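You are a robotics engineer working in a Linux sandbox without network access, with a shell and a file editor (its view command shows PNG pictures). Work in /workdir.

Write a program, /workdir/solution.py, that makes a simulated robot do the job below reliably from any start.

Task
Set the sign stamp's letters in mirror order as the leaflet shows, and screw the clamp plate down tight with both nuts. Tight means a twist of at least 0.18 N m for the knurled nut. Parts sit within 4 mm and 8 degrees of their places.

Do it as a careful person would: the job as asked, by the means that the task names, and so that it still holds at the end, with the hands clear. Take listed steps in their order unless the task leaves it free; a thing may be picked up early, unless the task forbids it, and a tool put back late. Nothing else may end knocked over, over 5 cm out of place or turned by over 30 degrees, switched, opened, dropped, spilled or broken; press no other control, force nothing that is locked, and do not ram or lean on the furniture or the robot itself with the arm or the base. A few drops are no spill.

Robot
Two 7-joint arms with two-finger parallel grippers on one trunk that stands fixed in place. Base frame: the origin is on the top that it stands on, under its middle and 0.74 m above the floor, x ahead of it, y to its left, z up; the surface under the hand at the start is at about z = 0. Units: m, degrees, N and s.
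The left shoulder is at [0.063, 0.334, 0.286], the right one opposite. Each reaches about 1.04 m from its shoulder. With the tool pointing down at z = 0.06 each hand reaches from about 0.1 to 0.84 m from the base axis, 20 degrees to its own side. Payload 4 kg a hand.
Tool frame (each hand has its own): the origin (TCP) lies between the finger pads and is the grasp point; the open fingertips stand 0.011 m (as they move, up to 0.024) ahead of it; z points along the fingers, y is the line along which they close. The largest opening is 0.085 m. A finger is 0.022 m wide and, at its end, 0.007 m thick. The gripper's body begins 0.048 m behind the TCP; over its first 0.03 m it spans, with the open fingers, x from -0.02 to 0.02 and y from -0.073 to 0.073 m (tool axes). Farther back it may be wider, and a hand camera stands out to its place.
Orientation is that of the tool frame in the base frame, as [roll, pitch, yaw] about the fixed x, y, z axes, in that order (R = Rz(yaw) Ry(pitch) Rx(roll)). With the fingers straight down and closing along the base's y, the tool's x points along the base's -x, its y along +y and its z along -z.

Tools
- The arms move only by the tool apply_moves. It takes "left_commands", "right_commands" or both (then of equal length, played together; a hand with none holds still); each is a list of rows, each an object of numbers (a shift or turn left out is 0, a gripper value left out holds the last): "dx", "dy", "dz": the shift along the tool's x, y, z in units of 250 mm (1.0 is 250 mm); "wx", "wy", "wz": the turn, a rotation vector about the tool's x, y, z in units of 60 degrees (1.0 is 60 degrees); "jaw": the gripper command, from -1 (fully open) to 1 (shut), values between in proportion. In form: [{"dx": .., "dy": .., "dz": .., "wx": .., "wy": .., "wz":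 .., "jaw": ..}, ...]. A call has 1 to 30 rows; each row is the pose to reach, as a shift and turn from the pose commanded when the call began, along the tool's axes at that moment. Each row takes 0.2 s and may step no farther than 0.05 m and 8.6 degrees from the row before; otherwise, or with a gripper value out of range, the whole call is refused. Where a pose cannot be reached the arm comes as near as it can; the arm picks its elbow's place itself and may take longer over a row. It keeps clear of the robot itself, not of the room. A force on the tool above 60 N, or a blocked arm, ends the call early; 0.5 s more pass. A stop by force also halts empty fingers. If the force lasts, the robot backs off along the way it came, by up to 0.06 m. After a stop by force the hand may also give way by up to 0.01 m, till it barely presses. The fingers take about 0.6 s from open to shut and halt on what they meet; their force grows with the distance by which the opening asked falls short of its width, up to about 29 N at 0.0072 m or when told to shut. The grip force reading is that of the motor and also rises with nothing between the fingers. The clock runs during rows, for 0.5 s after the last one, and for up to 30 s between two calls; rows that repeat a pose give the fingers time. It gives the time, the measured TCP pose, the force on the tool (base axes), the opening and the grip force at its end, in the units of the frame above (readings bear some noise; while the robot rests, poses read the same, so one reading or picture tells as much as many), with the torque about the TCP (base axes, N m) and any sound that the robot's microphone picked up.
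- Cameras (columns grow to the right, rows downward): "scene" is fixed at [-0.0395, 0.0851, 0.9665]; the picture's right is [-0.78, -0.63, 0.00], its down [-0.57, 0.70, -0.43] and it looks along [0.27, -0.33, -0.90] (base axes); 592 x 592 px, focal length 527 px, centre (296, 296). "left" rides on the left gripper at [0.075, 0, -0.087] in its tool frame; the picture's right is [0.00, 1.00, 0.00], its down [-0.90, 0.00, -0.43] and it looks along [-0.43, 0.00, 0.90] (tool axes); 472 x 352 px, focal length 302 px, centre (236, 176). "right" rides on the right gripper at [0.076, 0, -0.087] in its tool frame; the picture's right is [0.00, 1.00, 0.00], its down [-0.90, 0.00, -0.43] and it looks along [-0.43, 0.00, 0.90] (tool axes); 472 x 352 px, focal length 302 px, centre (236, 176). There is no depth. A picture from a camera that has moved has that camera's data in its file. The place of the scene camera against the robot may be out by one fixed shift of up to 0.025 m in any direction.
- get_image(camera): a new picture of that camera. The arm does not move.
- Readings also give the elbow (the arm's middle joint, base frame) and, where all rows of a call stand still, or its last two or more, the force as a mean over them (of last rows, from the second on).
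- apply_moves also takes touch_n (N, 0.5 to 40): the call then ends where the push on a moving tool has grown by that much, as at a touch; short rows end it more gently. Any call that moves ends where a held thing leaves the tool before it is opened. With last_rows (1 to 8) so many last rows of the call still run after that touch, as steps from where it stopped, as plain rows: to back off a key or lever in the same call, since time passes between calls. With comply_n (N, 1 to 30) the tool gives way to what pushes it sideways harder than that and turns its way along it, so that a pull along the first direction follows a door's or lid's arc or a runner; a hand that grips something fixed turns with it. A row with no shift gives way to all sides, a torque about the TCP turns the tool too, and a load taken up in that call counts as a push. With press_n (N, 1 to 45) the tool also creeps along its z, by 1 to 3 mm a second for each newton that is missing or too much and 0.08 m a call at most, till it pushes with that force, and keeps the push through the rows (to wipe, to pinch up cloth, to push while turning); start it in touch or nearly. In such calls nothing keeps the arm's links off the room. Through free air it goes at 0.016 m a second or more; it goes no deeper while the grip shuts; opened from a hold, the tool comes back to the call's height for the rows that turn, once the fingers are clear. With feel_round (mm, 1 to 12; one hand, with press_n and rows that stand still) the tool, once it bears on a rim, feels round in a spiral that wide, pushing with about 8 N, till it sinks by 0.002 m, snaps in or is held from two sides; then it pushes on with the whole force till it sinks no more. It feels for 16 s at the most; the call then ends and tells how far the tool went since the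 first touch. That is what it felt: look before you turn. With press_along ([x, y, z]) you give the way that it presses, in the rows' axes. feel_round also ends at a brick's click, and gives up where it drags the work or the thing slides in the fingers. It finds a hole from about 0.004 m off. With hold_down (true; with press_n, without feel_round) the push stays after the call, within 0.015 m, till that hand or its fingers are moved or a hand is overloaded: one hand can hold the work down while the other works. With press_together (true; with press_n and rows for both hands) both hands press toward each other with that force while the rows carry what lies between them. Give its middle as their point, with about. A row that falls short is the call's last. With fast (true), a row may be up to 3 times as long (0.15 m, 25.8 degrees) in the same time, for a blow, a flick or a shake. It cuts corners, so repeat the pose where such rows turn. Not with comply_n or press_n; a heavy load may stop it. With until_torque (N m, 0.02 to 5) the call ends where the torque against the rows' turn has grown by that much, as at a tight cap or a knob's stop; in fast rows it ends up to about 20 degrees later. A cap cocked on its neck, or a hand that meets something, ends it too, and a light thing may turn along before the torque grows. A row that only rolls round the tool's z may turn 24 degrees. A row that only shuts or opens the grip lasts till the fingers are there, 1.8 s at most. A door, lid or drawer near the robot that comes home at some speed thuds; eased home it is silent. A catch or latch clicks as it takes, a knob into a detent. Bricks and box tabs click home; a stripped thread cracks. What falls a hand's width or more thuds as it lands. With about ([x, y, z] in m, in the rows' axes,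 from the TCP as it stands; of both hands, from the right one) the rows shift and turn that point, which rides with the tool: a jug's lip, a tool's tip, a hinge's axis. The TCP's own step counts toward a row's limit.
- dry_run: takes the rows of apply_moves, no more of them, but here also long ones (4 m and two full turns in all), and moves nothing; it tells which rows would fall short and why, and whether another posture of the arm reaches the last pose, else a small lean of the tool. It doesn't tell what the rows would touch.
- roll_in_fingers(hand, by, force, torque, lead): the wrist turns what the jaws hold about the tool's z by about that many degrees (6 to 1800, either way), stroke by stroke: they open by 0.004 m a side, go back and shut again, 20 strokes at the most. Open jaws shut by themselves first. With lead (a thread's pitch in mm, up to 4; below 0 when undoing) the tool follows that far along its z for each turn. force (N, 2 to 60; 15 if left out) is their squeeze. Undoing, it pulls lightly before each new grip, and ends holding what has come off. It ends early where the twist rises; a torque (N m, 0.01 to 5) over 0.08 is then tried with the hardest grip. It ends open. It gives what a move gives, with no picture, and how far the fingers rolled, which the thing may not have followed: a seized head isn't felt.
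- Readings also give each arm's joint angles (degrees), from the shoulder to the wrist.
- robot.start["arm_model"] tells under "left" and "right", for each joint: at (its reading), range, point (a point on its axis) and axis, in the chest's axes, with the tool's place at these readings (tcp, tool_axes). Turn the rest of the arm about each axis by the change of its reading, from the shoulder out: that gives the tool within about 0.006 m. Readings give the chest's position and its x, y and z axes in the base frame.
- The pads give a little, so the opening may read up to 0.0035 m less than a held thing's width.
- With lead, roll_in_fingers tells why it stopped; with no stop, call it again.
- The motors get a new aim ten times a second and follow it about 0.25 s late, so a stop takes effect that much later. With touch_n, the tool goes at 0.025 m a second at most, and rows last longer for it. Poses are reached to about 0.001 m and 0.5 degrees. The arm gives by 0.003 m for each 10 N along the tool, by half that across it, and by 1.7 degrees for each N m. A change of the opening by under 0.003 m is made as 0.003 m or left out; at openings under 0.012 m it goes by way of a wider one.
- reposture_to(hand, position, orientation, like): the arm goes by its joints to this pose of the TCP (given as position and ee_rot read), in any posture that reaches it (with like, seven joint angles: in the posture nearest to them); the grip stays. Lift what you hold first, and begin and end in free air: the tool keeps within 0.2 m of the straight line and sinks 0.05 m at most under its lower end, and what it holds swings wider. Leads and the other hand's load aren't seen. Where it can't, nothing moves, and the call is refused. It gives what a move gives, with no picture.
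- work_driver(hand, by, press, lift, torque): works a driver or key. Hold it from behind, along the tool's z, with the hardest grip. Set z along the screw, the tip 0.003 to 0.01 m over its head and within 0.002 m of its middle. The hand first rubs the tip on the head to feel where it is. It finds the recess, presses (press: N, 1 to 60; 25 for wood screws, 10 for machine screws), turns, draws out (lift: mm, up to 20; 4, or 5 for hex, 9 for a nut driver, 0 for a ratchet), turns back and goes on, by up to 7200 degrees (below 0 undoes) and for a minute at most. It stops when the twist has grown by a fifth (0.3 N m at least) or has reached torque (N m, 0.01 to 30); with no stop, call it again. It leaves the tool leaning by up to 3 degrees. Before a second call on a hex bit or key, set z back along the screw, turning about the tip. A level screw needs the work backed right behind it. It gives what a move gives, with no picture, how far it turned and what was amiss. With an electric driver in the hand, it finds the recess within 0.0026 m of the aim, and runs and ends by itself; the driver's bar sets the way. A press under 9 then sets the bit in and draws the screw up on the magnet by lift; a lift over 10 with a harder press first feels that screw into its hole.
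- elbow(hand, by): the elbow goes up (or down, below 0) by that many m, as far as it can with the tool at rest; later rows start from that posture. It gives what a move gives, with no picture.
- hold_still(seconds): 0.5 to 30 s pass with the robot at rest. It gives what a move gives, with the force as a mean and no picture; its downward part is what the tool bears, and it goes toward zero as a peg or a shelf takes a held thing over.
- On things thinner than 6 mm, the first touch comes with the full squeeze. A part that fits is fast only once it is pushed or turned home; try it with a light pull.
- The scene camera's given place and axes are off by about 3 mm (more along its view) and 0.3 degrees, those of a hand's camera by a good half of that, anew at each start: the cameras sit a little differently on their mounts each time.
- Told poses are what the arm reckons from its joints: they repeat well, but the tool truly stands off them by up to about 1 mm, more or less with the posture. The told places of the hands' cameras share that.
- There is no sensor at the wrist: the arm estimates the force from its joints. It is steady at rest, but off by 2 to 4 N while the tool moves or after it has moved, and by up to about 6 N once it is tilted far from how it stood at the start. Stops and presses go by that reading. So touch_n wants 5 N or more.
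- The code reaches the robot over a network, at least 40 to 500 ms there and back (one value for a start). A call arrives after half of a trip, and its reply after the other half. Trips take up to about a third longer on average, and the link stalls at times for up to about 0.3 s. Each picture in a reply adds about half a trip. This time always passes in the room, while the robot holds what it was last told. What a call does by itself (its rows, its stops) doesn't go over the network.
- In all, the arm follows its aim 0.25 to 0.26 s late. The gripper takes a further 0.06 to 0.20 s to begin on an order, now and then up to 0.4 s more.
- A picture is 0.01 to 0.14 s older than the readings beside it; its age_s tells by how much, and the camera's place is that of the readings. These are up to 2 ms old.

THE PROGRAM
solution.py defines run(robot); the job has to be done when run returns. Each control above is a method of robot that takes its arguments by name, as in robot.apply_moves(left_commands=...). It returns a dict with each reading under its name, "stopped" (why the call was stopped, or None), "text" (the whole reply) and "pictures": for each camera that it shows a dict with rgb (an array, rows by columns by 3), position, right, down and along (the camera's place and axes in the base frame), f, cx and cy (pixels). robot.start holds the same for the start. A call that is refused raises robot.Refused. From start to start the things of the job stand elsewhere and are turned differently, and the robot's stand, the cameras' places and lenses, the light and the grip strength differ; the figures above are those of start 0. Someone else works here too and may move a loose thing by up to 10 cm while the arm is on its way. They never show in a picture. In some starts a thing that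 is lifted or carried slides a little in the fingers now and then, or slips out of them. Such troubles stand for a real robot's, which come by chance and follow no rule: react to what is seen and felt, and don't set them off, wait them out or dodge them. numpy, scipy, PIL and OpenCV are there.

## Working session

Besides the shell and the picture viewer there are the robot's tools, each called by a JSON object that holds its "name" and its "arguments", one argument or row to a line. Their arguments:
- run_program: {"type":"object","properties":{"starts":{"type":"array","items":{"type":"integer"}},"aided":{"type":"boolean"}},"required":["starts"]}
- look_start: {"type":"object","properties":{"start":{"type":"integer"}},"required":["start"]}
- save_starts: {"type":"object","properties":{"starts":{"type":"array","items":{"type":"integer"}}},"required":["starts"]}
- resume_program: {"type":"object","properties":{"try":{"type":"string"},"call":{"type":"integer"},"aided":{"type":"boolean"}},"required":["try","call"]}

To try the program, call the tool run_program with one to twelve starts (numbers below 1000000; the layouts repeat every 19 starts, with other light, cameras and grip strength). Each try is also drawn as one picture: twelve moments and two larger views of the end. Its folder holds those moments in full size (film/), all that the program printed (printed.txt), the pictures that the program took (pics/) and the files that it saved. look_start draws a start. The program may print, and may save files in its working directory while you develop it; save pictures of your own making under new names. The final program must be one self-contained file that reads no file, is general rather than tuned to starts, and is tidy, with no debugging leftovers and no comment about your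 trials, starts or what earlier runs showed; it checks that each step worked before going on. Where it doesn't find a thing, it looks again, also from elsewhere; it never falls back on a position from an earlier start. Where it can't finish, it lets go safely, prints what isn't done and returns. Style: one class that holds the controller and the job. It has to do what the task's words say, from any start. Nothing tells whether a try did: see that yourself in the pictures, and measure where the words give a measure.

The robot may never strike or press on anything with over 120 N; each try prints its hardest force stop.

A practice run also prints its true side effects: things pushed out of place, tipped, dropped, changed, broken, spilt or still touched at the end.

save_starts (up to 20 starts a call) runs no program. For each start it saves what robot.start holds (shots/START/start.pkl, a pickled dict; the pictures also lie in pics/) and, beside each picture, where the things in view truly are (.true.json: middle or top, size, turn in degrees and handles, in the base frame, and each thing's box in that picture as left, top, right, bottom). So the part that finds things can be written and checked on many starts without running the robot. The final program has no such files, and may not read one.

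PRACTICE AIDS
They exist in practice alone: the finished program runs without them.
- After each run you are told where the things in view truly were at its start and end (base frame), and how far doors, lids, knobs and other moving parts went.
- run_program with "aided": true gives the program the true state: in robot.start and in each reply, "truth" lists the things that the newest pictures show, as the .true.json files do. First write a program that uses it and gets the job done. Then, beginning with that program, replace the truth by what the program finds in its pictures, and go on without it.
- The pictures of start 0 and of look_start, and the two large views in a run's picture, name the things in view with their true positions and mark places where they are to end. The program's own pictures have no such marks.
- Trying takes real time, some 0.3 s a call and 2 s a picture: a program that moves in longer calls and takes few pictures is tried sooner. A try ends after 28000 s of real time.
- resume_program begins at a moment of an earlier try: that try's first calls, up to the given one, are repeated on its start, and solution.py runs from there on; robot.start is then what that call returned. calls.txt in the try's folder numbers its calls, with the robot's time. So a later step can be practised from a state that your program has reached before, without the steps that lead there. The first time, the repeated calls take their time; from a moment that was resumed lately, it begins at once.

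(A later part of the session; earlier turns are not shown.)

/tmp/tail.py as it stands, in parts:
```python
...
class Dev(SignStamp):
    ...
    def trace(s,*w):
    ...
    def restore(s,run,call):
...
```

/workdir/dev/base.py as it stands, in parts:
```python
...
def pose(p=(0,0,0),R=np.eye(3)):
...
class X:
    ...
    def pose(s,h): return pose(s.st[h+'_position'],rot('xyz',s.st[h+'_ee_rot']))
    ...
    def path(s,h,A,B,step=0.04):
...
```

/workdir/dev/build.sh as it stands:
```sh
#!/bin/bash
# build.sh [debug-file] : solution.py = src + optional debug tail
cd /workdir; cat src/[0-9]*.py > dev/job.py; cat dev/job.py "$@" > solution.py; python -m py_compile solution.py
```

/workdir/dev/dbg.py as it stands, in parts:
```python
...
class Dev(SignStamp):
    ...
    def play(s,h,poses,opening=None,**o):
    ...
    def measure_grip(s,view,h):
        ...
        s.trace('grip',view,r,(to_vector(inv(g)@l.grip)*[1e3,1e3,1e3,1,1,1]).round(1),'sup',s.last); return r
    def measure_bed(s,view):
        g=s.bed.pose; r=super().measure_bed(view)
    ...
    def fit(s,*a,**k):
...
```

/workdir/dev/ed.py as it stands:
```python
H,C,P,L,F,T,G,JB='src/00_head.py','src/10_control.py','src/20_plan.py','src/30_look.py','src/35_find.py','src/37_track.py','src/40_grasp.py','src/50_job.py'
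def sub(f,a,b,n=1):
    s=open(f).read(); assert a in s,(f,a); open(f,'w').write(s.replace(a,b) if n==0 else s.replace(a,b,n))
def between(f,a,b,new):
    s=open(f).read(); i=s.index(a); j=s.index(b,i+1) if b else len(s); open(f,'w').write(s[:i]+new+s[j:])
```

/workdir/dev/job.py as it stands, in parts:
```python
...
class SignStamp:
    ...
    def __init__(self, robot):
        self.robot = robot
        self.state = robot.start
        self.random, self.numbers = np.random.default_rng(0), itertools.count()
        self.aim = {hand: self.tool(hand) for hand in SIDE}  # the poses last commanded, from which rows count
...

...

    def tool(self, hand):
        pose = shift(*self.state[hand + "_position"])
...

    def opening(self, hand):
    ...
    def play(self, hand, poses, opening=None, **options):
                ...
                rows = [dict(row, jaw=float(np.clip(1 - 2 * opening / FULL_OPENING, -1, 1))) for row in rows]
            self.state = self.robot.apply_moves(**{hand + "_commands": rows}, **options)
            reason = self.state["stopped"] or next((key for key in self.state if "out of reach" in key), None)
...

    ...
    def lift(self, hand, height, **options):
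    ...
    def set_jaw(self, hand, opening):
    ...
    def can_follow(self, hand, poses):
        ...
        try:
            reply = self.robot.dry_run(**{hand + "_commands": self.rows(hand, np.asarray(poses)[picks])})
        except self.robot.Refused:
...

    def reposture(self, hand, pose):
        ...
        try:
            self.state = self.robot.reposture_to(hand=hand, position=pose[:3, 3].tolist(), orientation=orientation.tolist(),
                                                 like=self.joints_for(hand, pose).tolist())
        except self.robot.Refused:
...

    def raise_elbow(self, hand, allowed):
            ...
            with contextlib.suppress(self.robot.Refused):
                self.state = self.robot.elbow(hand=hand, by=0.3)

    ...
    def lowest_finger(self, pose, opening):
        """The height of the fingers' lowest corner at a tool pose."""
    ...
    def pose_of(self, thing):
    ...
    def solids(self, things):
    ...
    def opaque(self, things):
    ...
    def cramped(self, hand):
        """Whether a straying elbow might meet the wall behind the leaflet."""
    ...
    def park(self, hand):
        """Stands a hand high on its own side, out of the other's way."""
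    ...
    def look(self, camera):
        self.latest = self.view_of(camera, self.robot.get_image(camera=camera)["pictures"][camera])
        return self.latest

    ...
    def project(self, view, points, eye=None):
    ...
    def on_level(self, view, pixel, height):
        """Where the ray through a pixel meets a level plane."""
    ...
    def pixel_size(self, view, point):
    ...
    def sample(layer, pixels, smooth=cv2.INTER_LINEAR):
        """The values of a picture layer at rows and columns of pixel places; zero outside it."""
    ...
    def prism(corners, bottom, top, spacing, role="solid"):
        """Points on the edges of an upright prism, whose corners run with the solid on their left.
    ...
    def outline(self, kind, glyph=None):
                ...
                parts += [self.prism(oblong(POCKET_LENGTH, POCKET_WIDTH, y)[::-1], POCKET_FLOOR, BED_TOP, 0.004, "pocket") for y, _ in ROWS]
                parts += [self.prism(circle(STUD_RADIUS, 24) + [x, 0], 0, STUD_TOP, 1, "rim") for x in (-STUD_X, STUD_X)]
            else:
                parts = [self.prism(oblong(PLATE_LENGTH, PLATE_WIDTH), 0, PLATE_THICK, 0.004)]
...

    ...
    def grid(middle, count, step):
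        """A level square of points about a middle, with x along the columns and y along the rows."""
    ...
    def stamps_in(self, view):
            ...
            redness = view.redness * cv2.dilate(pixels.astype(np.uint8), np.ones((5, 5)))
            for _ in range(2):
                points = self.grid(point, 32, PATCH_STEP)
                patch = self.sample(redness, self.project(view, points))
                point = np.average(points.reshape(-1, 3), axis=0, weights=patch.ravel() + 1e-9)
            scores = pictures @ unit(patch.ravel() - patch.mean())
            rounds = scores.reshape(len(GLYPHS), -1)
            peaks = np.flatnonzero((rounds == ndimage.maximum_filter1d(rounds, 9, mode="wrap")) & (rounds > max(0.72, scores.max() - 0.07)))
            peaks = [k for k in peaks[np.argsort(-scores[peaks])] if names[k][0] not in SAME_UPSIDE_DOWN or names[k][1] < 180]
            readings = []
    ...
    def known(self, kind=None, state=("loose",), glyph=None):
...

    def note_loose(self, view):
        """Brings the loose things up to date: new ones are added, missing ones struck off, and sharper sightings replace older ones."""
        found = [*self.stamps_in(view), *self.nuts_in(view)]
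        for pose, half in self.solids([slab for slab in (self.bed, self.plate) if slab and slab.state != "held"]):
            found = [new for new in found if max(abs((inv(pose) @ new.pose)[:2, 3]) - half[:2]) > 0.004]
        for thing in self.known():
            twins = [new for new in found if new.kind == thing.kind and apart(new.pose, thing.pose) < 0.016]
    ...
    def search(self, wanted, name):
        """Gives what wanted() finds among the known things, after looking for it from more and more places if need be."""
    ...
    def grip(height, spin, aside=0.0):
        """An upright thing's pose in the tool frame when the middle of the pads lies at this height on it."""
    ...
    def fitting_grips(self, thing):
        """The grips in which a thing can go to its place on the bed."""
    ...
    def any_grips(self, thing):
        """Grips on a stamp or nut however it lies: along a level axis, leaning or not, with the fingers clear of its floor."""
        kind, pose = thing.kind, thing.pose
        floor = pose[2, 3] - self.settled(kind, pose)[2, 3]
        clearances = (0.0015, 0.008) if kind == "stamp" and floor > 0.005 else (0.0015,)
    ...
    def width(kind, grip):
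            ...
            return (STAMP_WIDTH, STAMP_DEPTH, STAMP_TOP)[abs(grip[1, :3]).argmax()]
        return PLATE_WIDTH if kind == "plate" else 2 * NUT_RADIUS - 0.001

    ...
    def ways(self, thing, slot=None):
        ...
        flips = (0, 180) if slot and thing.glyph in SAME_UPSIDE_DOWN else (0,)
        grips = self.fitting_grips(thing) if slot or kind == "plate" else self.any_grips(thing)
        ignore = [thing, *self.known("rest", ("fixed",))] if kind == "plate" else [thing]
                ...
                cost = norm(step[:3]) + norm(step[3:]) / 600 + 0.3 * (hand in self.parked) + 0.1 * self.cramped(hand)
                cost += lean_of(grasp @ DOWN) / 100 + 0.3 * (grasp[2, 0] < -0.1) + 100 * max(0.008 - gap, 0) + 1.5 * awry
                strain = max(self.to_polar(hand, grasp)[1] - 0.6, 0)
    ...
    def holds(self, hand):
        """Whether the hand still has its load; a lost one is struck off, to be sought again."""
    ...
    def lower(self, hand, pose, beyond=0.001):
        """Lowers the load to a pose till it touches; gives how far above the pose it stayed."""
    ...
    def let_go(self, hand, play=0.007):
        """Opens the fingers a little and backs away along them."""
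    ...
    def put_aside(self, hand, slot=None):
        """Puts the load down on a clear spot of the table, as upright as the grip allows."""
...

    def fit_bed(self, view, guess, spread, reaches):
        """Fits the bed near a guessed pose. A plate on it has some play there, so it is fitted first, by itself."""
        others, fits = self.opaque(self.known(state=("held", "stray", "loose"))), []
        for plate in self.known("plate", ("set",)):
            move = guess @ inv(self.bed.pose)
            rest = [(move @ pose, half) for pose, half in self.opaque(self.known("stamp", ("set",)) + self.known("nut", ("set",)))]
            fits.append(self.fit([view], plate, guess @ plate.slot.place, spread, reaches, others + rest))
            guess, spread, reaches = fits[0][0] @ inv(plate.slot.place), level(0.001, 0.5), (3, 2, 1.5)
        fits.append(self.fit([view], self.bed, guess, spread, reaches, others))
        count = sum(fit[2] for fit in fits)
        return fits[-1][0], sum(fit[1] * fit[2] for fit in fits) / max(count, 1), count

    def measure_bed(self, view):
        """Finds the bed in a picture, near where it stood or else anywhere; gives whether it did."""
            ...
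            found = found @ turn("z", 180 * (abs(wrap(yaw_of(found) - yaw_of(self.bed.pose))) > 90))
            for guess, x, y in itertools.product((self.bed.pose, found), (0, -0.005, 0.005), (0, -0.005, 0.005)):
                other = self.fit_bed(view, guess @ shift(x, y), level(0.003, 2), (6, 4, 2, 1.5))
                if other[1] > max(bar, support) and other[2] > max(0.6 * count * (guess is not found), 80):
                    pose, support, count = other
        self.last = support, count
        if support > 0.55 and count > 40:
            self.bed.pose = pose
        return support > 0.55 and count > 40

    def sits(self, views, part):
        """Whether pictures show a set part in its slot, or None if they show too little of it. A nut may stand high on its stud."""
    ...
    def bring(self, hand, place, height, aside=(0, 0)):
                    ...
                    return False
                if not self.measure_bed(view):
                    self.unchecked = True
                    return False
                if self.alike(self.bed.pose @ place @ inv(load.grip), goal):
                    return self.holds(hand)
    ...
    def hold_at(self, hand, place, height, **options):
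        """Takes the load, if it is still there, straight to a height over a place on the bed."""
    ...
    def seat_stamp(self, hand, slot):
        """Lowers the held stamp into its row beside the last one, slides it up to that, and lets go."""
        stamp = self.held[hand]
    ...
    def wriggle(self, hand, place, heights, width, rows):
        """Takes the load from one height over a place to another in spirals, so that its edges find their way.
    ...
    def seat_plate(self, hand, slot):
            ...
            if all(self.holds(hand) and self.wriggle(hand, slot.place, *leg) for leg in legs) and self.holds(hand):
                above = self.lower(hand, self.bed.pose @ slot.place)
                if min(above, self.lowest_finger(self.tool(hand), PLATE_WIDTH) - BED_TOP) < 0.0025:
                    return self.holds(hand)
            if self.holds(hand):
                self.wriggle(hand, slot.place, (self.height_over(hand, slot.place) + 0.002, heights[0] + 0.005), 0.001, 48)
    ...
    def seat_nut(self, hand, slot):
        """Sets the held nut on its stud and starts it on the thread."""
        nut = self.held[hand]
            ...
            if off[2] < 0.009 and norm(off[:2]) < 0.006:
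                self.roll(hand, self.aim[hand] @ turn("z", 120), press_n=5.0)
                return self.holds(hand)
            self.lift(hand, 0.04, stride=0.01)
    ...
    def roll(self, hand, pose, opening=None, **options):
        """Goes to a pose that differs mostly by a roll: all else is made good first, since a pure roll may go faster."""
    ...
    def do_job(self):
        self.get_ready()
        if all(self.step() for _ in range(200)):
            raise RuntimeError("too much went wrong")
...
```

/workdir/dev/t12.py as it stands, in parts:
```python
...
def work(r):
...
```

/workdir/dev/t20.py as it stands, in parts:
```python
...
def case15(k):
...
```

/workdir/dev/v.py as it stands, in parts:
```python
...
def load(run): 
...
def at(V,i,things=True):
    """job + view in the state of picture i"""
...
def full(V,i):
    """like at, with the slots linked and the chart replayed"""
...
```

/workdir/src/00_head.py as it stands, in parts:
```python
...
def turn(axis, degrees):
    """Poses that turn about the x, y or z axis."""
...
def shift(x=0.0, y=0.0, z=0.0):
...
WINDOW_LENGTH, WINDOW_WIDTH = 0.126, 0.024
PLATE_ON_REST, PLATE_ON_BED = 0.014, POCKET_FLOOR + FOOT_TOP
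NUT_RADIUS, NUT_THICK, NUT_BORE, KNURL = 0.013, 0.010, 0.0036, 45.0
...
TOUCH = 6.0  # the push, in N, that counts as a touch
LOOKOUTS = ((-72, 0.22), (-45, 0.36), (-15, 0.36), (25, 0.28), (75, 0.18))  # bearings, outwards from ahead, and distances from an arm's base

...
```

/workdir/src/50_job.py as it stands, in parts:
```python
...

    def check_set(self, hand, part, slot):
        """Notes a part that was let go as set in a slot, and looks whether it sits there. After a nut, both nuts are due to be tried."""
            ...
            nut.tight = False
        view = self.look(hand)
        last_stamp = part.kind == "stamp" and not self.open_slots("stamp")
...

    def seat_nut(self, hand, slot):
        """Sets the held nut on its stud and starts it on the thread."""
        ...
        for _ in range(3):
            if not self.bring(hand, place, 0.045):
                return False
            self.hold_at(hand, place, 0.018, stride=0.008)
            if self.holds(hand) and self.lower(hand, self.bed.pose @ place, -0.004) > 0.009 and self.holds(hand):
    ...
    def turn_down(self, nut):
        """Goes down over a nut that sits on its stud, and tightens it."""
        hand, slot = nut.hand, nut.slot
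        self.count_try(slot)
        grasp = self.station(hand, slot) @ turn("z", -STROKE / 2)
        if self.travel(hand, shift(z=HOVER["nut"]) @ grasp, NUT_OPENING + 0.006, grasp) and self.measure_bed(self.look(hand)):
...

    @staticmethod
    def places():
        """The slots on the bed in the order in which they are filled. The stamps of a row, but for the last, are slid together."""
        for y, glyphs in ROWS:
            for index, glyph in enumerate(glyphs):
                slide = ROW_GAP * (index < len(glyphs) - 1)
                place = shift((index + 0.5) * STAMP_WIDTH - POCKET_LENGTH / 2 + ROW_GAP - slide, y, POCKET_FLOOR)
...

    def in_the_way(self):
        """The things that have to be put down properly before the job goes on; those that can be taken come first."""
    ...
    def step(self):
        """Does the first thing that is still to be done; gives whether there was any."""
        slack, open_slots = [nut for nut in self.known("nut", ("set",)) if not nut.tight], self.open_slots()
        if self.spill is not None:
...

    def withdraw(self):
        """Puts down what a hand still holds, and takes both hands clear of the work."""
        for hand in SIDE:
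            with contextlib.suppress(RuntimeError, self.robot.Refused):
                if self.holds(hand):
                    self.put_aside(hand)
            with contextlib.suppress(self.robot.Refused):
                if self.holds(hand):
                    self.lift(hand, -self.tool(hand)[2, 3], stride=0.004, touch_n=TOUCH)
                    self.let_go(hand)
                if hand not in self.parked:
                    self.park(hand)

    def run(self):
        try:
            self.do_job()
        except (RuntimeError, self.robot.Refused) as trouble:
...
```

View /workdir/dev/a.png

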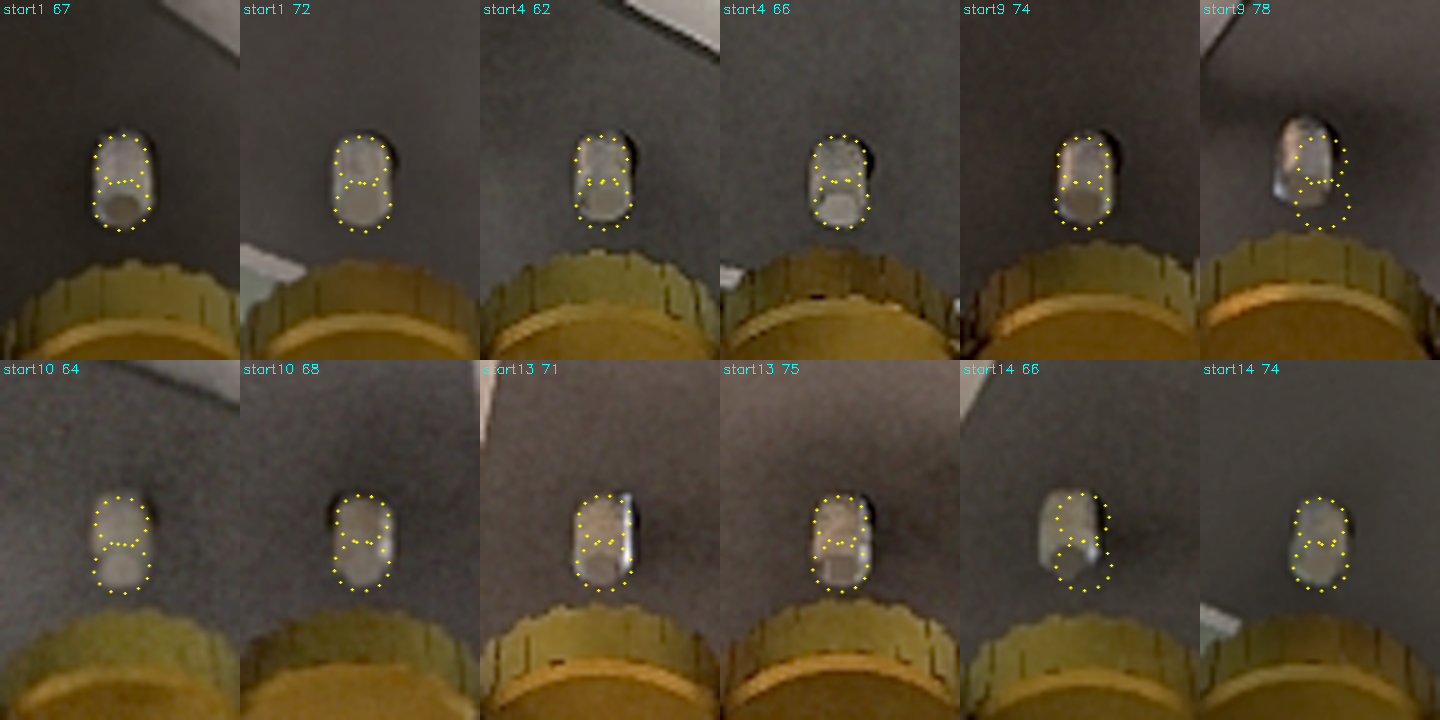

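```bash
cd /workdir && python - <<'E'
import sys; sys.path.insert(0,'dev')
from ed import *
sub(L,'''                parts += [self.prism(circle(STUD_RADIUS, 24) + [x, 0], 0, STUD_TOP, 1, "rim") for x in (-STUD_X, STUD_X)]
''','')
sub(JB,'''            for guess, x, y in itertools.product((self.bed.pose, found), (0, -0.005, 0.005), (0, -0.005, 0.005)):
                other = self.fit_bed(view, guess @ shift(x, y), level(0.003, 2), (6, 4, 2, 1.5))
''','''            for guess, (x, y) in itertools.product((self.bed.pose, found), [(0, 0), *circle(0.0025, 4), *circle(0.006, 8)]):
                other = self.fit_bed(view, guess @ shift(x, y), level(0.003, 2), (6, 4, 2, 1.5))
''')
sub(JB,'''    def sits(''','''    def measure_stud(self, view, slot):
        """Shifts the bed till a nut's stud stands where a picture shows it, lighter than the plate; gives whether it does."""
        foot = self.bed.pose @ slot.place
        rings = [np.c_[circle(STUD_RADIUS, 16), np.full(16, z)] for z in (0, STUD_TOP - NUT_SEAT - 0.001)]
        outline, step = self.project(view, carry(foot, np.vstack(rings))), 0.25
        middle, size = outline.mean(axis=0), self.pixel_size(view, foot[:3, 3])
        half, reach, rim = (int(length / size / step) for length in (0.008, 0.008, 0.002))
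        hull = cv2.convexHull(np.int32((outline - middle) / step + half + 0.5))
        inside = cv2.fillConvexPoly(np.zeros((2 * half + 1,) * 2, np.float32), hull, 1)
        near = cv2.dilate(inside, np.ones((2 * rim + 1,) * 2))
        light = self.sample(np.log(view.signal[..., 0] + 4), self.grid(np.r_[middle, 0], 2 * (half + reach) + 1, step)[..., :2])
        _, best, _, place = cv2.minMaxLoc(np.nan_to_num(cv2.matchTemplate(light, inside, cv2.TM_CCOEFF_NORMED, mask=near)))
        height = (NUT_SEAT + STUD_TOP) / 2
        move = self.on_level(view, middle + (np.array(place) - reach) * step, height) - self.on_level(view, middle, height)
        self.last = best, move
        if best > 0.6:
            self.bed.pose = shift(*move) @ self.bed.pose
        return best > 0.6

    def sits(''')
E
bash dev/build.sh dev/dbg.py; cat > dev/t24.py <<'E'
from t20 import *
ims=[]
cases=[(r,i) for r,I in (('025_start1',(67,72)),('025_start4',(62,66)),('025_start9',(74,78)),('025_start10',(64,68)),('025_start13',(71,75)),('025_start14',(66,74))) for i in I]+[(None,60),(None,78)]
C={}
for r,i in cases:
    if r and r not in C: C={r:load(r)}
    J,w=at(C[r],i) if r else case15(i); ok=J.measure_bed(w); sb=J.last; sx=STUD_X*np.sign((inv(J.bed.pose)@w.tool)[0,3]); slot=J.slots[-1 if sx>0 else -2]
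    B=J.bed.pose; J.measure_stud(w,slot); print(r,i,ok,round(sb[0],2),'stud',round(J.last[0],2),(J.last[1]@B[:3,:3]*1e3).round(1)[:2],end=' | ')
    G=J.bed.pose
    for d in ((.006,0),(0,-.006),(0.004,.004),(.02,0),(0,.02),(-.02,0),(0,-.02),(0.05,0.05)):
        J.bed.pose=shift(*d)@G; J.measure_stud(w,slot); print('%.2f'%J.last[0],'%.1f'%(norm(J.last[1][:2]+d)*1e3),end=', ')
    print()
E
python dev/t24.py; python dev/t22.py 025_start{1,4,9,10,13,14}
```

```text
025_start1 67 True 0.79 stud 0.9 [-0.6  0.1] | 0.89 0.1, 0.90 0.0, 0.89 0.0, 0.52 20.4, 0.42 24.9, 0.19 10.5, 0.46 30.9, 0.30 75.3, 
025_start1 72 True 0.99 stud 0.91 [-0.1 -0.1] | 0.91 0.1, 0.91 0.1, 0.91 0.1, 0.32 30.2, 0.19 16.1, 0.32 19.8, 0.45 19.4, 0.17 66.4, 
025_start4 62 True 0.9 stud 0.81 [-0.4 -0.2] | 0.80 0.1, 0.81 0.1, 0.81 0.1, 0.54 31.4, 0.40 24.5, 0.29 26.3, 0.36 14.8, 0.34 66.8, 
025_start4 66 True 0.95 stud 0.81 [-0.3 -0.2] | 0.81 0.1, 0.81 0.1, 0.81 0.1, 0.32 26.0, 0.35 27.0, 0.31 28.3, 0.41 25.0, 0.31 72.9, 
025_start9 74 True 0.69 stud 0.88 [-0.2 -0.4] | 0.88 0.2, 0.88 0.1, 0.88 0.2, 0.41 18.4, 0.27 17.4, 0.40 11.8, 0.36 22.2, 0.30 69.1, 
025_start9 78 True 0.66 stud 0.8 [ 3.  -0.5] | 0.79 0.1, 0.81 0.0, 0.79 0.0, 0.31 19.3, 0.16 18.2, 0.50 20.6, 0.47 30.7, 0.51 75.7, 
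025_start10 64 True 0.85 stud 0.85 [-0.1 -0.2] | 0.85 0.1, 0.84 0.1, 0.85 0.1, 0.38 29.5, 0.38 25.4, 0.32 23.5, 0.34 14.0, 0.39 65.1, 
025_start10 68 True 0.79 stud 0.85 [ 0.2 -0.2] | 0.86 0.1, 0.85 0.1, 0.85 0.1, 0.31 27.7, 0.40 19.3, 0.34 21.1, 0.53 20.0, 0.55 77.4, 
025_start13 71 True 0.86 stud 0.79 [-0.   0.2] | 0.80 0.2, 0.78 0.2, 0.81 0.2, 0.17 26.9, 0.55 19.8, 0.47 15.6, 0.36 16.6, 0.31 68.2, 
025_start13 75 True 0.85 stud 0.86 [0.3 0.3] | 0.86 0.1, 0.86 0.1, 0.86 0.1, 0.17 22.3, 0.29 23.8, 0.46 15.4, 0.52 22.1, 0.30 70.2, 
025_start14 66 True 0.7 stud 0.8 [-1.9  0. ] | 0.81 0.1, 0.80 0.1, 0.81 0.2, 0.16 15.5, 0.49 20.1, 0.52 17.5, 0.38 30.7, 0.47 70.4, 
025_start14 74 True 0.94 stud 0.9 [-0.1 -0.2] | 0.89 0.1, 0.90 0.1, 0.89 0.1, 0.26 27.0, 0.38 25.6, 0.27 21.5, 0.36 26.5, 0.36 73.5, 
None 60 True 0.77 stud 0.88 [-0.3 -0.3] | 0.87 0.0, 0.88 0.1, 0.87 0.2, 0.46 29.6, 0.37 25.3, 0.30 20.1, 0.35 13.9, 0.32 77.3, 
None 78 True 0.78 stud 0.88 [-0.6 -0.5] | 0.87 0.0, 0.87 0.1, 0.88 0.1, 0.50 30.9, 0.37 24.6, 0.37 23.6, 0.31 14.0, 0.28 74.0, 
025_start1 65 -1.1 1.4 s0.93 d0.1 | 67n -0.3 -0.0 s0.79 d0.0 | 68n 0.1 0.1 s0.71 d0.3 | 69 0.3 -1.1 s0.87 d0.0 | 70 0.6 -1.5 s0.78 d0.4 | 72n -0.1 0.2 s0.99 d0.0 | 73 -0.6 -1.2 s0.86 d0.1 | 74 -0.4 -1.3 s0.87 d0.0 | 75 0.2 -1.7 s0.75 d0.0 | 76 -0.2 -0.2 s0.88 d0.0 | 77 -1.9 -0.3 s0.88 d0.0
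025_start4 60 1.5 -0.2 s0.95 d0.4 | 62n 0.9 0.2 s0.90 d0.0 | 63 1.0 0.1 s0.93 d0.0 | 64 0.9 0.5 s0.80 d0.0 | 66n 0.2 -0.6 s0.95 d0.0 | 67 -2.1 -0.9 s0.90 d0.0 | 68 -0.1 -0.7 s0.96 d0.0 | 69 0.9 0.7 s0.78 d0.1 | 70 0.9 0.4 s0.98 d0.1 | 71 0.6 0.1 s0.94 d0.0
025_start9 72 0.7 -0.3 s0.90 d0.0 | 74n 0.3 0.2 s0.69 d0.2 | 75 0.4 0.3 s0.84 d0.0 | 76 0.2 0.3 s0.72 d0.0 | 78n -2.1 0.1 s0.66 d0.0 | 79 0.0 0.2 s0.91 d0.0 | 80 -1.7 -0.1 s0.79 d0.0 | 81 -0.0 0.1 s0.96 d0.0 | 82 0.1 -0.1 s0.93 d0.0 | 83 -2.4 -0.8 s0.76 d3.1 | 84 0.2 -0.8 s0.69 d0.6 | 85 0.4 -0.0 s0.95 d0.0 | 86 0.3 -1.2 s0.96 d0.0
025_start10 62 -0.3 0.4 s0.88 d1.8 | 64n -0.5 0.5 s0.85 d0.0 | 65 -0.2 -0.2 s0.81 d0.0 | 66 -0.7 0.9 s0.76 d0.0 | 68n 0.2 -1.3 s0.79 d0.0 | 69 -2.7 -1.4 s0.77 d0.0 | 70 -1.9 -1.6 s0.79 d2.4 | 71 0.3 1.4 s0.84 d0.0 | 72 -0.7 -1.2 s0.95 d0.3 | 73 0.1 0.4 s0.89 d0.0
025_start13 69 -0.2 1.3 s0.85 d0.2 | 71n 0.9 1.0 s0.86 d1.2 | 72 -0.5 2.1 s0.89 d0.0 | 73 0.3 1.5 s0.85 d0.0 | 75n -0.3 1.5 s0.85 d0.1 | 76 -1.0 2.4 s0.87 d0.0 | 77 -0.6 1.6 s0.86 d0.1 | 78 0.8 1.6 s0.84 d0.0 | 79 0.3 2.0 s0.85 d0.0 | 80 1.6 2.2 s0.89 d0.0
025_start14 64 1.9 -0.9 s0.83 d0.9 | 66n 4.1 -0.7 s0.70 d1.6 | 67 1.8 -0.5 s0.94 d0.0 | 68 2.9 0.0 s0.82 d1.1 | 71 1.9 1.0 s0.87 d0.0 | 72 2.1 0.8 s0.92 d0.0 | 74n 1.4 0.5 s0.94 d0.0 | 75 1.5 -0.3 s0.83 d0.1 | 76 2.1 0.1 s0.88 d0.0 | 77 1.3 -0.5 s0.77 d1.9 | 78 2.1 0.1 s0.93 d0.0 | 79 1.9 0.3 s0.89 d0.0
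rms [1.281 0.982] nut [1.395 0.688] min sup 0.6572209705588639
```

```bash
cd /workdir && python - <<'E'
import sys; sys.path.insert(0,'dev')
from ed import *
between(JB,'''    def fit_bed''','''    def measure_bed''','''    def fit_bed(self, view, guess, spread, reaches):
        """Fits the bed near a guessed pose. A plate on it has some play there, so the two are fitted apart and then averaged."""
        others = self.opaque(self.known(state=("held", "stray", "loose")))
        if not self.known("plate", ("set",)):
            return self.fit([view], self.bed, guess, spread, reaches, others)
        move, place = guess @ inv(self.bed.pose), self.plate.slot.place
        rest = [(move @ pose, half) for pose, half in self.opaque(self.known("stamp", ("set",)) + self.known("nut", ("set",)))]
        plate = self.fit([view], self.plate, guess @ place, spread, reaches, others + rest)
        bed = self.fit([view], self.bed, plate[0] @ inv(place), level(0.001, 0.5), (3, 2, 1.5), others)
        between, count = to_vector(inv(bed[0] @ place) @ plate[0]), bed[2] + plate[2]
        return bed[0] @ from_vector(between / 2), (bed[1] * bed[2] + plate[1] * plate[2]) / max(count, 1), count

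''')
sub(JB,'''        if best > 0.6:
            self.bed.pose = shift(*move) @ self.bed.pose
        return best > 0.6''','''        if best > 0.66:
            self.bed.pose = shift(*move) @ self.bed.pose
        return best > 0.66''')
sub(JB,"def measure_stud(self, view, slot):","def measure_stud(self, view, place):")
sub(JB,"foot = self.bed.pose @ slot.place\n        rings","foot = self.bed.pose @ place\n        rings")
sub(JB,'''_, best, _, place = cv2.minMaxLoc(np.nan''','''_, best, _, peak = cv2.minMaxLoc(np.nan''')
sub(JB,'''(np.array(place) - reach)''','''(np.array(peak) - reach)''')
sub(JB,'''                if not self.measure_bed(view):
                    self.unchecked = True
                    return False
''','''                if not self.measure_bed(view) + (load.kind == "nut" and self.measure_stud(view, place)):
                    self.unchecked = True
                    return False
''')
E
bash dev/build.sh dev/dbg.py;  python dev/t22.py 025_start{9,10,14}
```

```text
025_start9 72 0.9 -0.5 s0.90 d1.2 | 74n -0.2 -0.1 s0.69 d3.7 | 75 -0.1 -0.1 s0.84 d0.0 | 76 -0.3 -0.1 s0.72 d0.1 | 78n -2.1 -0.2 s0.66 d2.3 | 79 -0.2 -0.4 s0.91 d0.0 | 80 -1.9 -0.6 s0.79 d0.0 | 81 -0.5 -0.4 s0.96 d0.0 | 82 -0.4 -0.2 s0.93 d0.0 | 83 -2.6 -1.4 s0.76 d0.0 | 84 -0.3 -1.1 s0.69 d0.0 | 85 -0.0 -0.5 s0.95 d0.2 | 86 -0.2 -1.4 s0.96 d0.0
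025_start10 62 -0.2 0.5 s0.88 d1.8 | 64n -0.9 0.7 s0.85 d0.8 | 65 -0.7 -0.0 s0.81 d0.0 | 66 -0.9 0.9 s0.76 d0.0 | 68n -0.1 -1.0 s0.79 d0.0 | 69 -2.4 -1.1 s0.77 d0.3 | 70 -2.0 -1.3 s0.79 d0.0 | 71 -0.0 1.3 s0.84 d0.9 | 72 -1.0 -1.4 s0.95 d0.0 | 73 -0.2 0.5 s0.89 d0.0
025_start14 64 1.6 -1.0 s0.83 d1.2 | 66n 4.5 -1.0 s0.70 d2.7 | 67 2.0 -0.7 s0.94 d0.0 | 68 3.4 -0.1 s0.82 d1.4 | 71 2.1 1.4 s0.87 d0.0 | 72 2.6 1.0 s0.92 d0.1 | 74n 1.7 0.6 s0.94 d0.1 | 75 2.0 -0.0 s0.83 d0.0 | 76 2.4 0.3 s0.88 d0.0 | 77 1.0 -0.6 s0.77 d2.7 | 78 2.3 0.2 s0.93 d0.0 | 79 2.3 0.5 s0.89 d0.0
rms [1.711 0.794] nut [2.179 0.694] min sup 0.6572209705588639
```

```bash
cd /workdir && python - <<'E'
import sys; sys.path.insert(0,'dev')
from ed import *
# budget
sub(H,'''LOOKOUTS =''','''MOST_CALLS = 1150  # the job is given up after so many calls to the robot
LOOKOUTS =''')
sub(C,'''        self.state = robot.start
''','''        self.state, self.calls = robot.start, 0
''')
sub(C,'''    def tool(self, hand):''','''    def call(self, control, **arguments):
        self.calls += 1
        if self.calls == MOST_CALLS:
            raise RuntimeError("too much went wrong")
        return getattr(self.robot, control)(**arguments)

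    def tool(self, hand):''')
sub(C,'self.robot.apply_moves(**','self.call("apply_moves", **')
sub(C,'self.robot.dry_run(**','self.call("dry_run", **')
sub(C,'''self.robot.reposture_to(hand=hand, position=pose[:3, 3].tolist(), orientation=orientation.tolist(),
                                                 like''','''self.call("reposture_to", hand=hand, position=pose[:3, 3].tolist(), orientation=orientation.tolist(),
                                   like''')
sub(C,'self.robot.elbow(hand','self.call("elbow", hand')
sub(L,'self.robot.get_image(camera=camera)','self.call("get_image", camera=camera)')
between(JB,'''    def withdraw''','''    def run''','''    def withdraw(self):
        """Puts down what a hand still holds, and takes both hands clear of the work."""
        for hand in sorted(SIDE, key=lambda hand: hand in self.parked):
            with contextlib.suppress(RuntimeError, self.robot.Refused):
                if self.holds(hand):
                    self.put_aside(hand)
            with contextlib.suppress(RuntimeError, self.robot.Refused):
                if self.holds(hand):
                    self.lift(hand, -self.tool(hand)[2, 3], stride=0.004, touch_n=TOUCH)
                    self.let_go(hand)
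                if hand not in self.parked:
                    self.set_jaw(hand, self.opening(hand) + 0.007)
                    self.lift(hand, max(0.12 - self.tool(hand)[2, 3], 0), stride=0.015)
                    self.park(hand)

''')
# plate grips through a window
sub(G,'''        """Grips on a stamp or nut however it lies: along a level axis, leaning or not, with the fingers clear of its floor."""
        kind, pose = thing.kind, thing.pose
''','''        """Grips on a part however it lies: along a level axis, leaning or not, with the fingers clear of its floor.

        The plate is gripped at both edges, or at one edge and through the farther window.
        """
        kind, pose = thing.kind, thing.pose
        if kind == "plate":
            for along, across, spin in itertools.product((0, 0.02, -0.02), (0, BAR_GRIP, -BAR_GRIP), (0, 180)):
                yield self.grip(0.001, spin, along) @ shift(y=across)
            return
''')
sub(G,'return PLATE_WIDTH if kind == "plate" else','return PLATE_WIDTH - 2 * abs(grip[1, 3]) if kind == "plate" else')
sub(G,'grips = self.fitting_grips(thing) if slot or kind == "plate" else self.any_grips(thing)','grips = self.fitting_grips(thing) if slot else self.any_grips(thing)')
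sub(G,'''                cost += lean_of(grasp @ DOWN) / 100 +''','''                cost += 20 * abs(grip[0, 3]) * (kind == "plate")
                cost += lean_of(grasp @ DOWN) / 100 +''')
sub(H,'''PLATE_ON_REST, PLATE_ON_BED =''','''BAR_GRIP = 0.016  # from the plate's middle to half way between an edge and the far side of the bar between the windows
PLATE_ON_REST, PLATE_ON_BED =''')
# claims
sub(JB,'''    def in_the_way(self):''','''    def claim(self):
        """Counts a nut that is found on its stud as set, since it must not be pulled; likewise the plate, if it lies home."""
        for slot in self.open_slots():
            place = self.bed.pose @ slot.place
            for part in self.known(slot.kind, ("loose", "stray")) if slot.kind != "stamp" else ():
                off = self.middle(slot.kind, part.pose) - self.middle(slot.kind, place)
                if slot.kind == "nut":
                    home = norm(off[:2]) < 0.009 and -0.008 < off[2] < 0.014 and not self.open_slots("plate")
                else:
                    home = norm(off) < 0.003 and abs(part.pose[:3, 0] @ place[:3, 0]) > 0.9995 and not self.open_slots("stamp")
                if home:
                    self.count_try(slot)
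                    self.note_set(part, slot)
                    self.unchecked = True
                    break

    def in_the_way(self):''')
between(JB,'''    def check_set''','''        view = self.look(hand)''','''    def note_set(self, part, slot):
        """Notes a part as set in a slot. After a nut, both nuts are due to be tried."""
        part.state, part.slot = "set", slot
        for nut in self.known("nut", ("set",)):
            nut.tight = False

    def check_set(self, hand, part, slot):
        """Looks whether a part that was let go sits in its slot."""
        self.note_set(part, slot)
''')
sub(JB,'''        slack, open_slots = [nut''','''        self.claim()
        slack, open_slots = [nut''')
sub(JB,'''        hand, slot = nut.hand, nut.slot
        self.count_try(slot)
''','''        slot = nut.slot
        hand = self.wrench_hand(nut)
        self.count_try(slot)
''')
# swung nut
sub(JB,'''            if not self.bring(hand, place, 0.045):
                return False
''','''            if not (self.true_in_hand(nut) and self.bring(hand, place, 0.045) and self.true_in_hand(nut)):
                return False
''')
sub(JB,'''    def seat_nut(''','''    @staticmethod
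    def true_in_hand(nut):
        """Whether a nut is held so that it turns about its own axis when the wrist rolls."""
        return abs(nut.grip[2, 2]) > 0.993 and norm(nut.grip[:2, 3]) < 0.003

    def seat_nut(''')
E
grep -n "def bring" -A22 src/50_job.py | head -30; grep -hE "grip view" runs/025_start{1,4,9,10,13,14,11}/log.txt | awk '{print}' | python -c "
import sys,re,numpy as np
A=np.array([eval(re.search(r'(\[.*?\]) sup',l).group(1)) for l in sys.stdin])
print(len(A)); print(A[(np.abs(A[:,:3]).max(1)>1.5)|(np.abs(A[:,3:]).max(1)>3)])"
```

```text
119:    def bring(self, hand, place, height, aside=(0, 0)):
120-        """Carries the load to just above its place on the bed, and measures both from there."""
121-        load = self.held[hand]
122-        for _ in range(4):
123-            goal = self.bed.pose @ place @ inv(load.grip)
124-            arrived = self.travel(hand, self.bed.pose @ shift(*aside, height) @ place @ inv(load.grip), onward=goal)
125-            if not self.holds(hand):
126-                return False
127-            if arrived:
128-                view = self.look(hand)
129-                if not self.measure_grip(view, hand):
130-                    return False
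131-                if not self.measure_bed(view) + (load.kind == "nut" and self.measure_stud(view, place)):
132-                    self.unchecked = True
133-                    return False
134-                if self.alike(self.bed.pose @ place @ inv(load.grip), goal):
135-                    return self.holds(hand)
136-        return False
137-
138-    def hold_at(self, hand, place, height, **options):
139-        """Takes the load, if it is still there, straight to a height over a place on the bed."""
140-        if self.holds(hand):
141-            self.straight(hand, shift(z=height) @ self.bed.pose @ place @ inv(self.held[hand].grip), **options)
123
[[-1.9  0.6 -0.2 -0.1 -0.3  0. ]
 [-2.6  1.  -1.6 -0.2 -0.5  0.1]
 [-1.8  0.8 -1.4 -0.2 -0.4  0. ]
 [-0.9  0.5 -2.  -0.2 -1.2 -0. ]
 [ 1.  -0.1 -3.7  0.  -1.2 -0. ]
 [-3.2  0.8 -2.3 -0.1 -0.6  0. ]
 [ 0.  -0.4  1.7 -0.   0.  -0. ]
 [ 2.5 -0.4 -0.1 -0.   0.1  0. ]
 [ 2.9 -0.7 -0.4  0.   0.   0. ]
 [-0.2 -0.5 -1.6  0.  -0.1 -0.1]
 [ 2.   1.   0.6 -0.1 -0.2 -0. ]
 [-1.7  0.7 -1.3 -0.2  0.   0. ]
 [-0.5  0.2 -1.7 -0.  -0.1  0. ]
 [ 3.8  0.6 -0.1 -0.1 -0.4  0. ]
 [ 2.4  0.5 -0.9 -0.1 -0.1  0. ]
 [ 2.2  0.4 -2.5 -0.1 -0.6  0. ]
 [-0.9  0.8 -2.4 -0.2 -0.1 -0. ]
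 [ 4.2  0.4 -1.  -0.1 -0.3  0. ]
 [ 2.4 -0.   1.8  0.  -3.  -0. ]
 [ 1.1  1.1 -3.1 -0.2 -1.9 -0.1]
 [ 0.3  0.1 -2.4 -0.  -0.1  0. ]
 [-1.6 -0.   0.4  0.  -0.   0. ]]
```

```bash
cd /workdir && python - <<'E'
import sys; sys.path.insert(0,'dev')
from ed import *
sub(JB,'''        slot = nut.slot
        hand = self.wrench_hand(nut)
''','''        hand, slot = nut.hand, nut.slot
''')
sub(JB,'''                    self.note_set(part, slot)
                    self.unchecked = True
''','''                    self.note_set(part, slot)
                    part.hand = min(sorted(self.calibrated), key=lambda hand: abs(norm(place[:2, 3] - SHOULDER[hand][:2]) - 0.42) + 0.1 * self.cramped(hand))
                    self.unchecked = True
''')
between(JB,'''    @staticmethod
    def true_in_hand''','''    def seat_nut(''','')
sub(JB,'''            if not (self.true_in_hand(nut) and self.bring(hand, place, 0.045) and self.true_in_hand(nut)):
                return False
''','''            if not self.bring(hand, place, 0.045):
                return False
''')
sub(JB,'''                if not self.measure_grip(view, hand):
                    return False
''','''                if not self.measure_grip(view, hand) or (load.kind == "nut" and lean_of(load.grip @ DOWN) > 8):
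                    return False
''')
sub(JB,'''                self.roll(hand, self.aim[hand] @ turn("z", 120), press_n=5.0)
''','''                axis = shift(*self.pose_of(nut)[:3, 3])
                self.play(hand, axis @ turn("z", np.linspace(-7.5, -120, 16)) @ inv(axis) @ self.aim[hand], press_n=5.0)
''')
sub(JB,'''"""Sets the held nut on its stud and starts it on the thread."""''','''"""Sets the held nut on its stud and starts it on the thread, turning it about its own axis."""''')
# plate: wriggle on
sub(JB,'''                above = self.lower(hand, self.bed.pose @ slot.place)
                if min(above, self.lowest_finger(self.tool(hand), PLATE_WIDTH) - BED_TOP) < 0.0025:
                    return self.holds(hand)
''','''                for _ in range(2):
                    above = self.lower(hand, self.bed.pose @ slot.place)
                    if min(above, self.lowest_finger(self.tool(hand), PLATE_WIDTH) - BED_TOP) < 0.0025 or not self.holds(hand):
                        return self.holds(hand)
                    self.wriggle(hand, slot.place, (above + 0.001, 0.002), width / 2, 48)
                    if not self.holds(hand):
                        return False
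''')
# phantoms
sub(T,'''        for pose, half in self.solids([slab for slab in (self.bed, self.plate) if slab and slab.state != "held"]):
            found = [new for new in found if max(abs((inv(pose) @ new.pose)[:2, 3]) - half[:2]) > 0.004]
''','''        found = [new for new in found if not self.within(new, self.bed) and not self.within(new, self.plate)]
''')
sub(T,'''    def note_loose(self, view):''','''    def within(self, thing, slab):
        """Whether a thing's place on the table lies within the outline of the bed or of the plate."""
        if slab is None or slab.state == "held":
            return False
        return max(abs((inv(self.pose_of(slab)) @ thing.pose)[:2, 3]) - SOLIDS[slab.kind][0][1][:2]) < 0.004

    def note_loose(self, view):''')
sub(JB,'''        if support > 0.55 and count > 40:
            self.bed.pose = pose
        return support > 0.55 and count > 40
''','''        if support < 0.55 or count < 40:
            return False
        self.bed.pose = pose
        for thing in self.known("stamp") + self.known("nut"):
            if thing.pose[2, 3] < 0.005 and self.within(thing, self.bed):
                thing.state = "gone"  # it was a set part, seen before the bed was known to have moved
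        return True
''')
sub(JB,"Lowers the held stamp into its row beside the last one, slides it up to that, and lets go.","Lowers the held stamp into its row beside the last one, and slides it up to that.")
between(JB,'''        if all(self.step() for''','''    def withdraw''','''        if all(self.step() for _ in range(300)):
            raise RuntimeError("too much went wrong")

''')
E
bash dev/build.sh dev/dbg.py; cat dev/x5.py | head -30; cat dev/x4.py | head -40; grep STEP runs/025_start11/log.txt | awk '$1>350 && $1<400'
```

```text
class X(Dev):
    def do_job(s):
        V=pickle.load(open('/workdir/runs/023_start4/views.pkl','rb')); v=V[62]
        s.mount=dict(v['mount']); s.table_tint=dict(v['tint']); s.calibrated=set(SIDE); s.parked={'right'}
        s.things=[SimpleNamespace(**t) for t in v['things']]
        for t in s.things:
            if t.kind in('bed','plate','leaflet'): setattr(s,t.kind,t)
            if hasattr(t,'slot'): t.slot=next(q for q in s.slots if np.allclose(q.place,t.slot.place))
        s.observe('left'); s.clutter=None; slot=s.slots[12]
        way=s.go_for([s.plate],slot); h=way.hand
        stamps, studs = POCKET_FLOOR + STAMP_BODY - PLATE_ON_BED, STUD_TOP - PLATE_ON_BED
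        heights = (stamps + 0.003, stamps - 0.002, studs + 0.0015, studs - 0.0035, 0.004); width=.0013
        for ex,ey,ea in((0,0,0),(.8,0,0),(-.8,0,0),(0,.8,0),(0,-.8,0),(0,0,.35),(0,0,-.35),(1.3,0,0),(-1.3,0,0),(0,0,0)):
            s.trace('TRIAL',ex,ey,ea); place=slot.place@flat(ex*1e-3,ey*1e-3,ea)
            s.bring(h,slot.place,.075,-.07); s.hold_at(h,place,.065); s.hold_at(h,place,heights[0],stride=.008)
            legs = zip(zip(heights, heights[1:]), (width, width / 2, width, width / 2), (96, 24, 144, 48))
            ok=all(s.wriggle(h,place,*leg) for leg in legs)
            if ok: s.lower(h,s.bed.pose@place)
            s.trace('RESULT',ok,s.height_over(h,place)*1e3); s.measure_grip(s.look(h),h)
            s.wriggle(h,place,(s.height_over(h,place)+.002,heights[0]+.005),.001,48); s.hold_at(h,place,.075,stride=.01)
        s.seat_plate(h,slot); s.let_go(h); s.check_set(h,way.thing,slot)
Dev=X

class X(Dev):
    def do_job(s):
        s.get_ready()
        for y,gl in ROWS[:1]:
            for i,g in enumerate(gl[:3]): s.set_stamp(g,y,i)
        R=np.random.default_rng(int(abs(s.bed.pose[0,3])*1e6)); done=[]
        todo=[(t.kind,t.glyph) for t in s.known() if t.kind!='plate']
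        for k,(kind,g) in enumerate(todo):
            try: h=s.fetch(kind,g,shift(0.03,0.021,POCKET_FLOOR))
            except RuntimeError as e: s.trace(str(e)); continue
            l=s.held[h]; where=('table','bed','table','plate','bed')[k%5] if kind=='stamp' else ('bed','table')[k%2]
            if where=='table': G=shift(*R.uniform(-.01,.01,2),R.uniform(-.02,.03))@s.tool(h)
            else:
                base=s.bed.pose if where=='bed' else s.plate.pose@shift(z=-.014)
                G=base@flat(R.uniform(-.08,.08),R.uniform(-.03,.03),R.uniform(-20,20),.066)@inv(l.grip)
                if not s.travel(h,G): G=s.tool(h)
            s.straight(h,G); a=R.uniform(0,6.3); d=np.r_[np.cos(a),np.sin(a),0]*R.uniform(0,.015)
            s.play(h,[shift(*d*(j+1))@G for j in range(3)],.06); s.held[h]=None; l.state='gone'
            s.trace('DROP',kind,g,where,G)
            for j in range(3):
                pol=s.to_polar(h,shift(*G[:2,3],(.2,.14,.17)[j])@DOWN); pol[3]=np.clip(s.to_polar(h,G)[3]+(0,-60,60)[j],-150,150)
                if s.travel(h,s.from_polar(h,pol)[0],.085): s.look(h); s.pics[-1]['drop']=(k,kind,g,where)
Dev=X
355  504.6 STEP
358  507.3 STEP
382  585.9 STEP
386  589.9 STEP
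393  597.4 STEP
397  603.8 STEP
```

```bash
cd /workdir && cat > dev/x6.py <<'E'

RUN,CALL='025_start11',382
DROPS=[(0.02,0.01,10,0.055),(0,-0.045,0,0.07),(0.09,0.03,35,0.08),(0.003,0.002,0,0.06),(0,0,0,0.02)]
class X(Dev):
    def get_ready(s): s.restore(RUN,CALL)
    def count_try(s,slot): pass
    def seat_plate(s,h,slot):
        if not DROPS: return super().seat_plate(h,slot)
        x,y,a,z=DROPS.pop(0); place=flat(x,y,a)@slot.place
        if s.bring(h,place,0.075):
            s.hold_at(h,place,max(z,.032),stride=.008)
            if z<.03: s.wriggle(h,place,(.031,.026),.0013,72); s.wriggle(h,place,(.026,.021),.0007,24)
            s.trace('DROP',x,y,a,z); s.set_jaw(h,.085); s.lift(h,.03,stride=.008); s.set_jaw(h,0.04)
            s.holds(h)
        return False
Dev=X
E
cat dev/dbg.py dev/x6.py > /tmp/tail.py && bash dev/build.sh /tmp/tail.py
```

```text
(no output)
```

{"name": "resume_program", "arguments": {
  "try": "025_start11",
  "call": 382,
  "aided": true
}}

```text
start 11: the program ran to its end; ended at 1602 s after 768 calls; force stops 0; side effects: none; picture: runs/026_start11/film.png
truly, at the start (base frame, m): type bed middle [0.314, 0.126, 0.018], turned 90.0 degrees; letter s stamp middle [0.157, -0.146, 0.019], turned 131.0 degrees; letter p stamp middle [0.381, 0.374, 0.019], turned 54.0 degrees; letter r stamp middle [0.416, -0.332, 0.019], turned -97.0 degrees; letter i stamp middle [0.425, 0.217, 0.019], turned -68.0 degrees; letter n stamp middle [0.403, -0.194, 0.019], turned -101.0 degrees; letter g stamp middle [0.274, -0.067, 0.019], turned 153.0 degrees; daisy stamp middle [0.339, 0.304, 0.019], turned 115.0 degrees; letter f stamp middle [0.504, 0.325, 0.019], turned -25.0 degrees; letter a stamp middle [0.401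, 0.306, 0.019], turned 52.0 degrees; letter i stamp middle [0.235, 0.425, 0.019], turned 97.0 degrees; letter r stamp middle [0.156, -0.256, 0.019], turned 174.0 degrees; daisy stamp middle [0.362, -0.12, 0.019], turned 154.0 degrees; clamp plate middle [0.435, 0.063, 0.017], turned -87.0 degrees; knurled nut middle [0.225, 0.067, 0.005], turned 178.0 degrees; knurled nut middle [0.1, -0.072, 0.005], turned -79.0 degrees
truly, at the end (base frame, m): type bed middle [0.314, 0.127, 0.018], turned 90.0 degrees; letter s stamp middle [0.335, 0.077, 0.03], turned -91.0 degrees; letter p stamp middle [0.335, 0.096, 0.03], turned -91.0 degrees; letter r stamp middle [0.335, 0.116, 0.03], turned -90.0 degrees; letter i stamp middle [0.335, 0.136, 0.03], turned -90.0 degrees; letter n stamp middle [0.335, 0.155, 0.03], turned -90.0 degrees; letter g stamp middle [0.334, 0.175, 0.03], turned -90.0 degrees; daisy stamp middle [0.293, 0.175, 0.03], turned 90.0 degrees; letter f stamp middle [0.294, 0.096, 0.03], turned -90.0 degrees; letter a stamp middle [0.294, 0.116, 0.03], turned -90.0 degrees; letter i stamp middle [0.293, 0.135, 0.03], turned 90.0 degrees; letter r stamp middle [0.293, 0.155, 0.03], turned -90.0 degrees; daisy stamp middle [0.294, 0.077, 0.03], turned -90.0 degrees; clamp plate middle [0.324, 0.109, 0.051], turned -79.0 degrees; knurled nut middle [0.225, 0.067, 0.005], turned 178.0 degrees; knurled nut middle [0.1, -0.072, 0.005], turned -79.0 degrees
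for _ in range(300)):
       ~~~^^^^^^^^^^^^^^^^^^^^^^^^^^^^^^^^^
  File "solution.py", line 1870, in <genexpr>
    if all(self.step() for _ in range(300)):
           ~~~~~~~~~^^
  File "solution.py", line 1955, in step
    return super().step()
           ~~~~~~~~~~~~^^
  File "solution.py", line 1863, in step
    self.fill(open_slots[0])
    ~~~~~~~~~^^^^^^^^^^^^^^^
  File "solution.py", line 1837, in fill
    way = self.go_for(things, slot)
  File "solution.py", line 1356, in go_for
    self.misses.append(things[0].pose)
                       ~~~~~~^^^
IndexError: list index out of range
```

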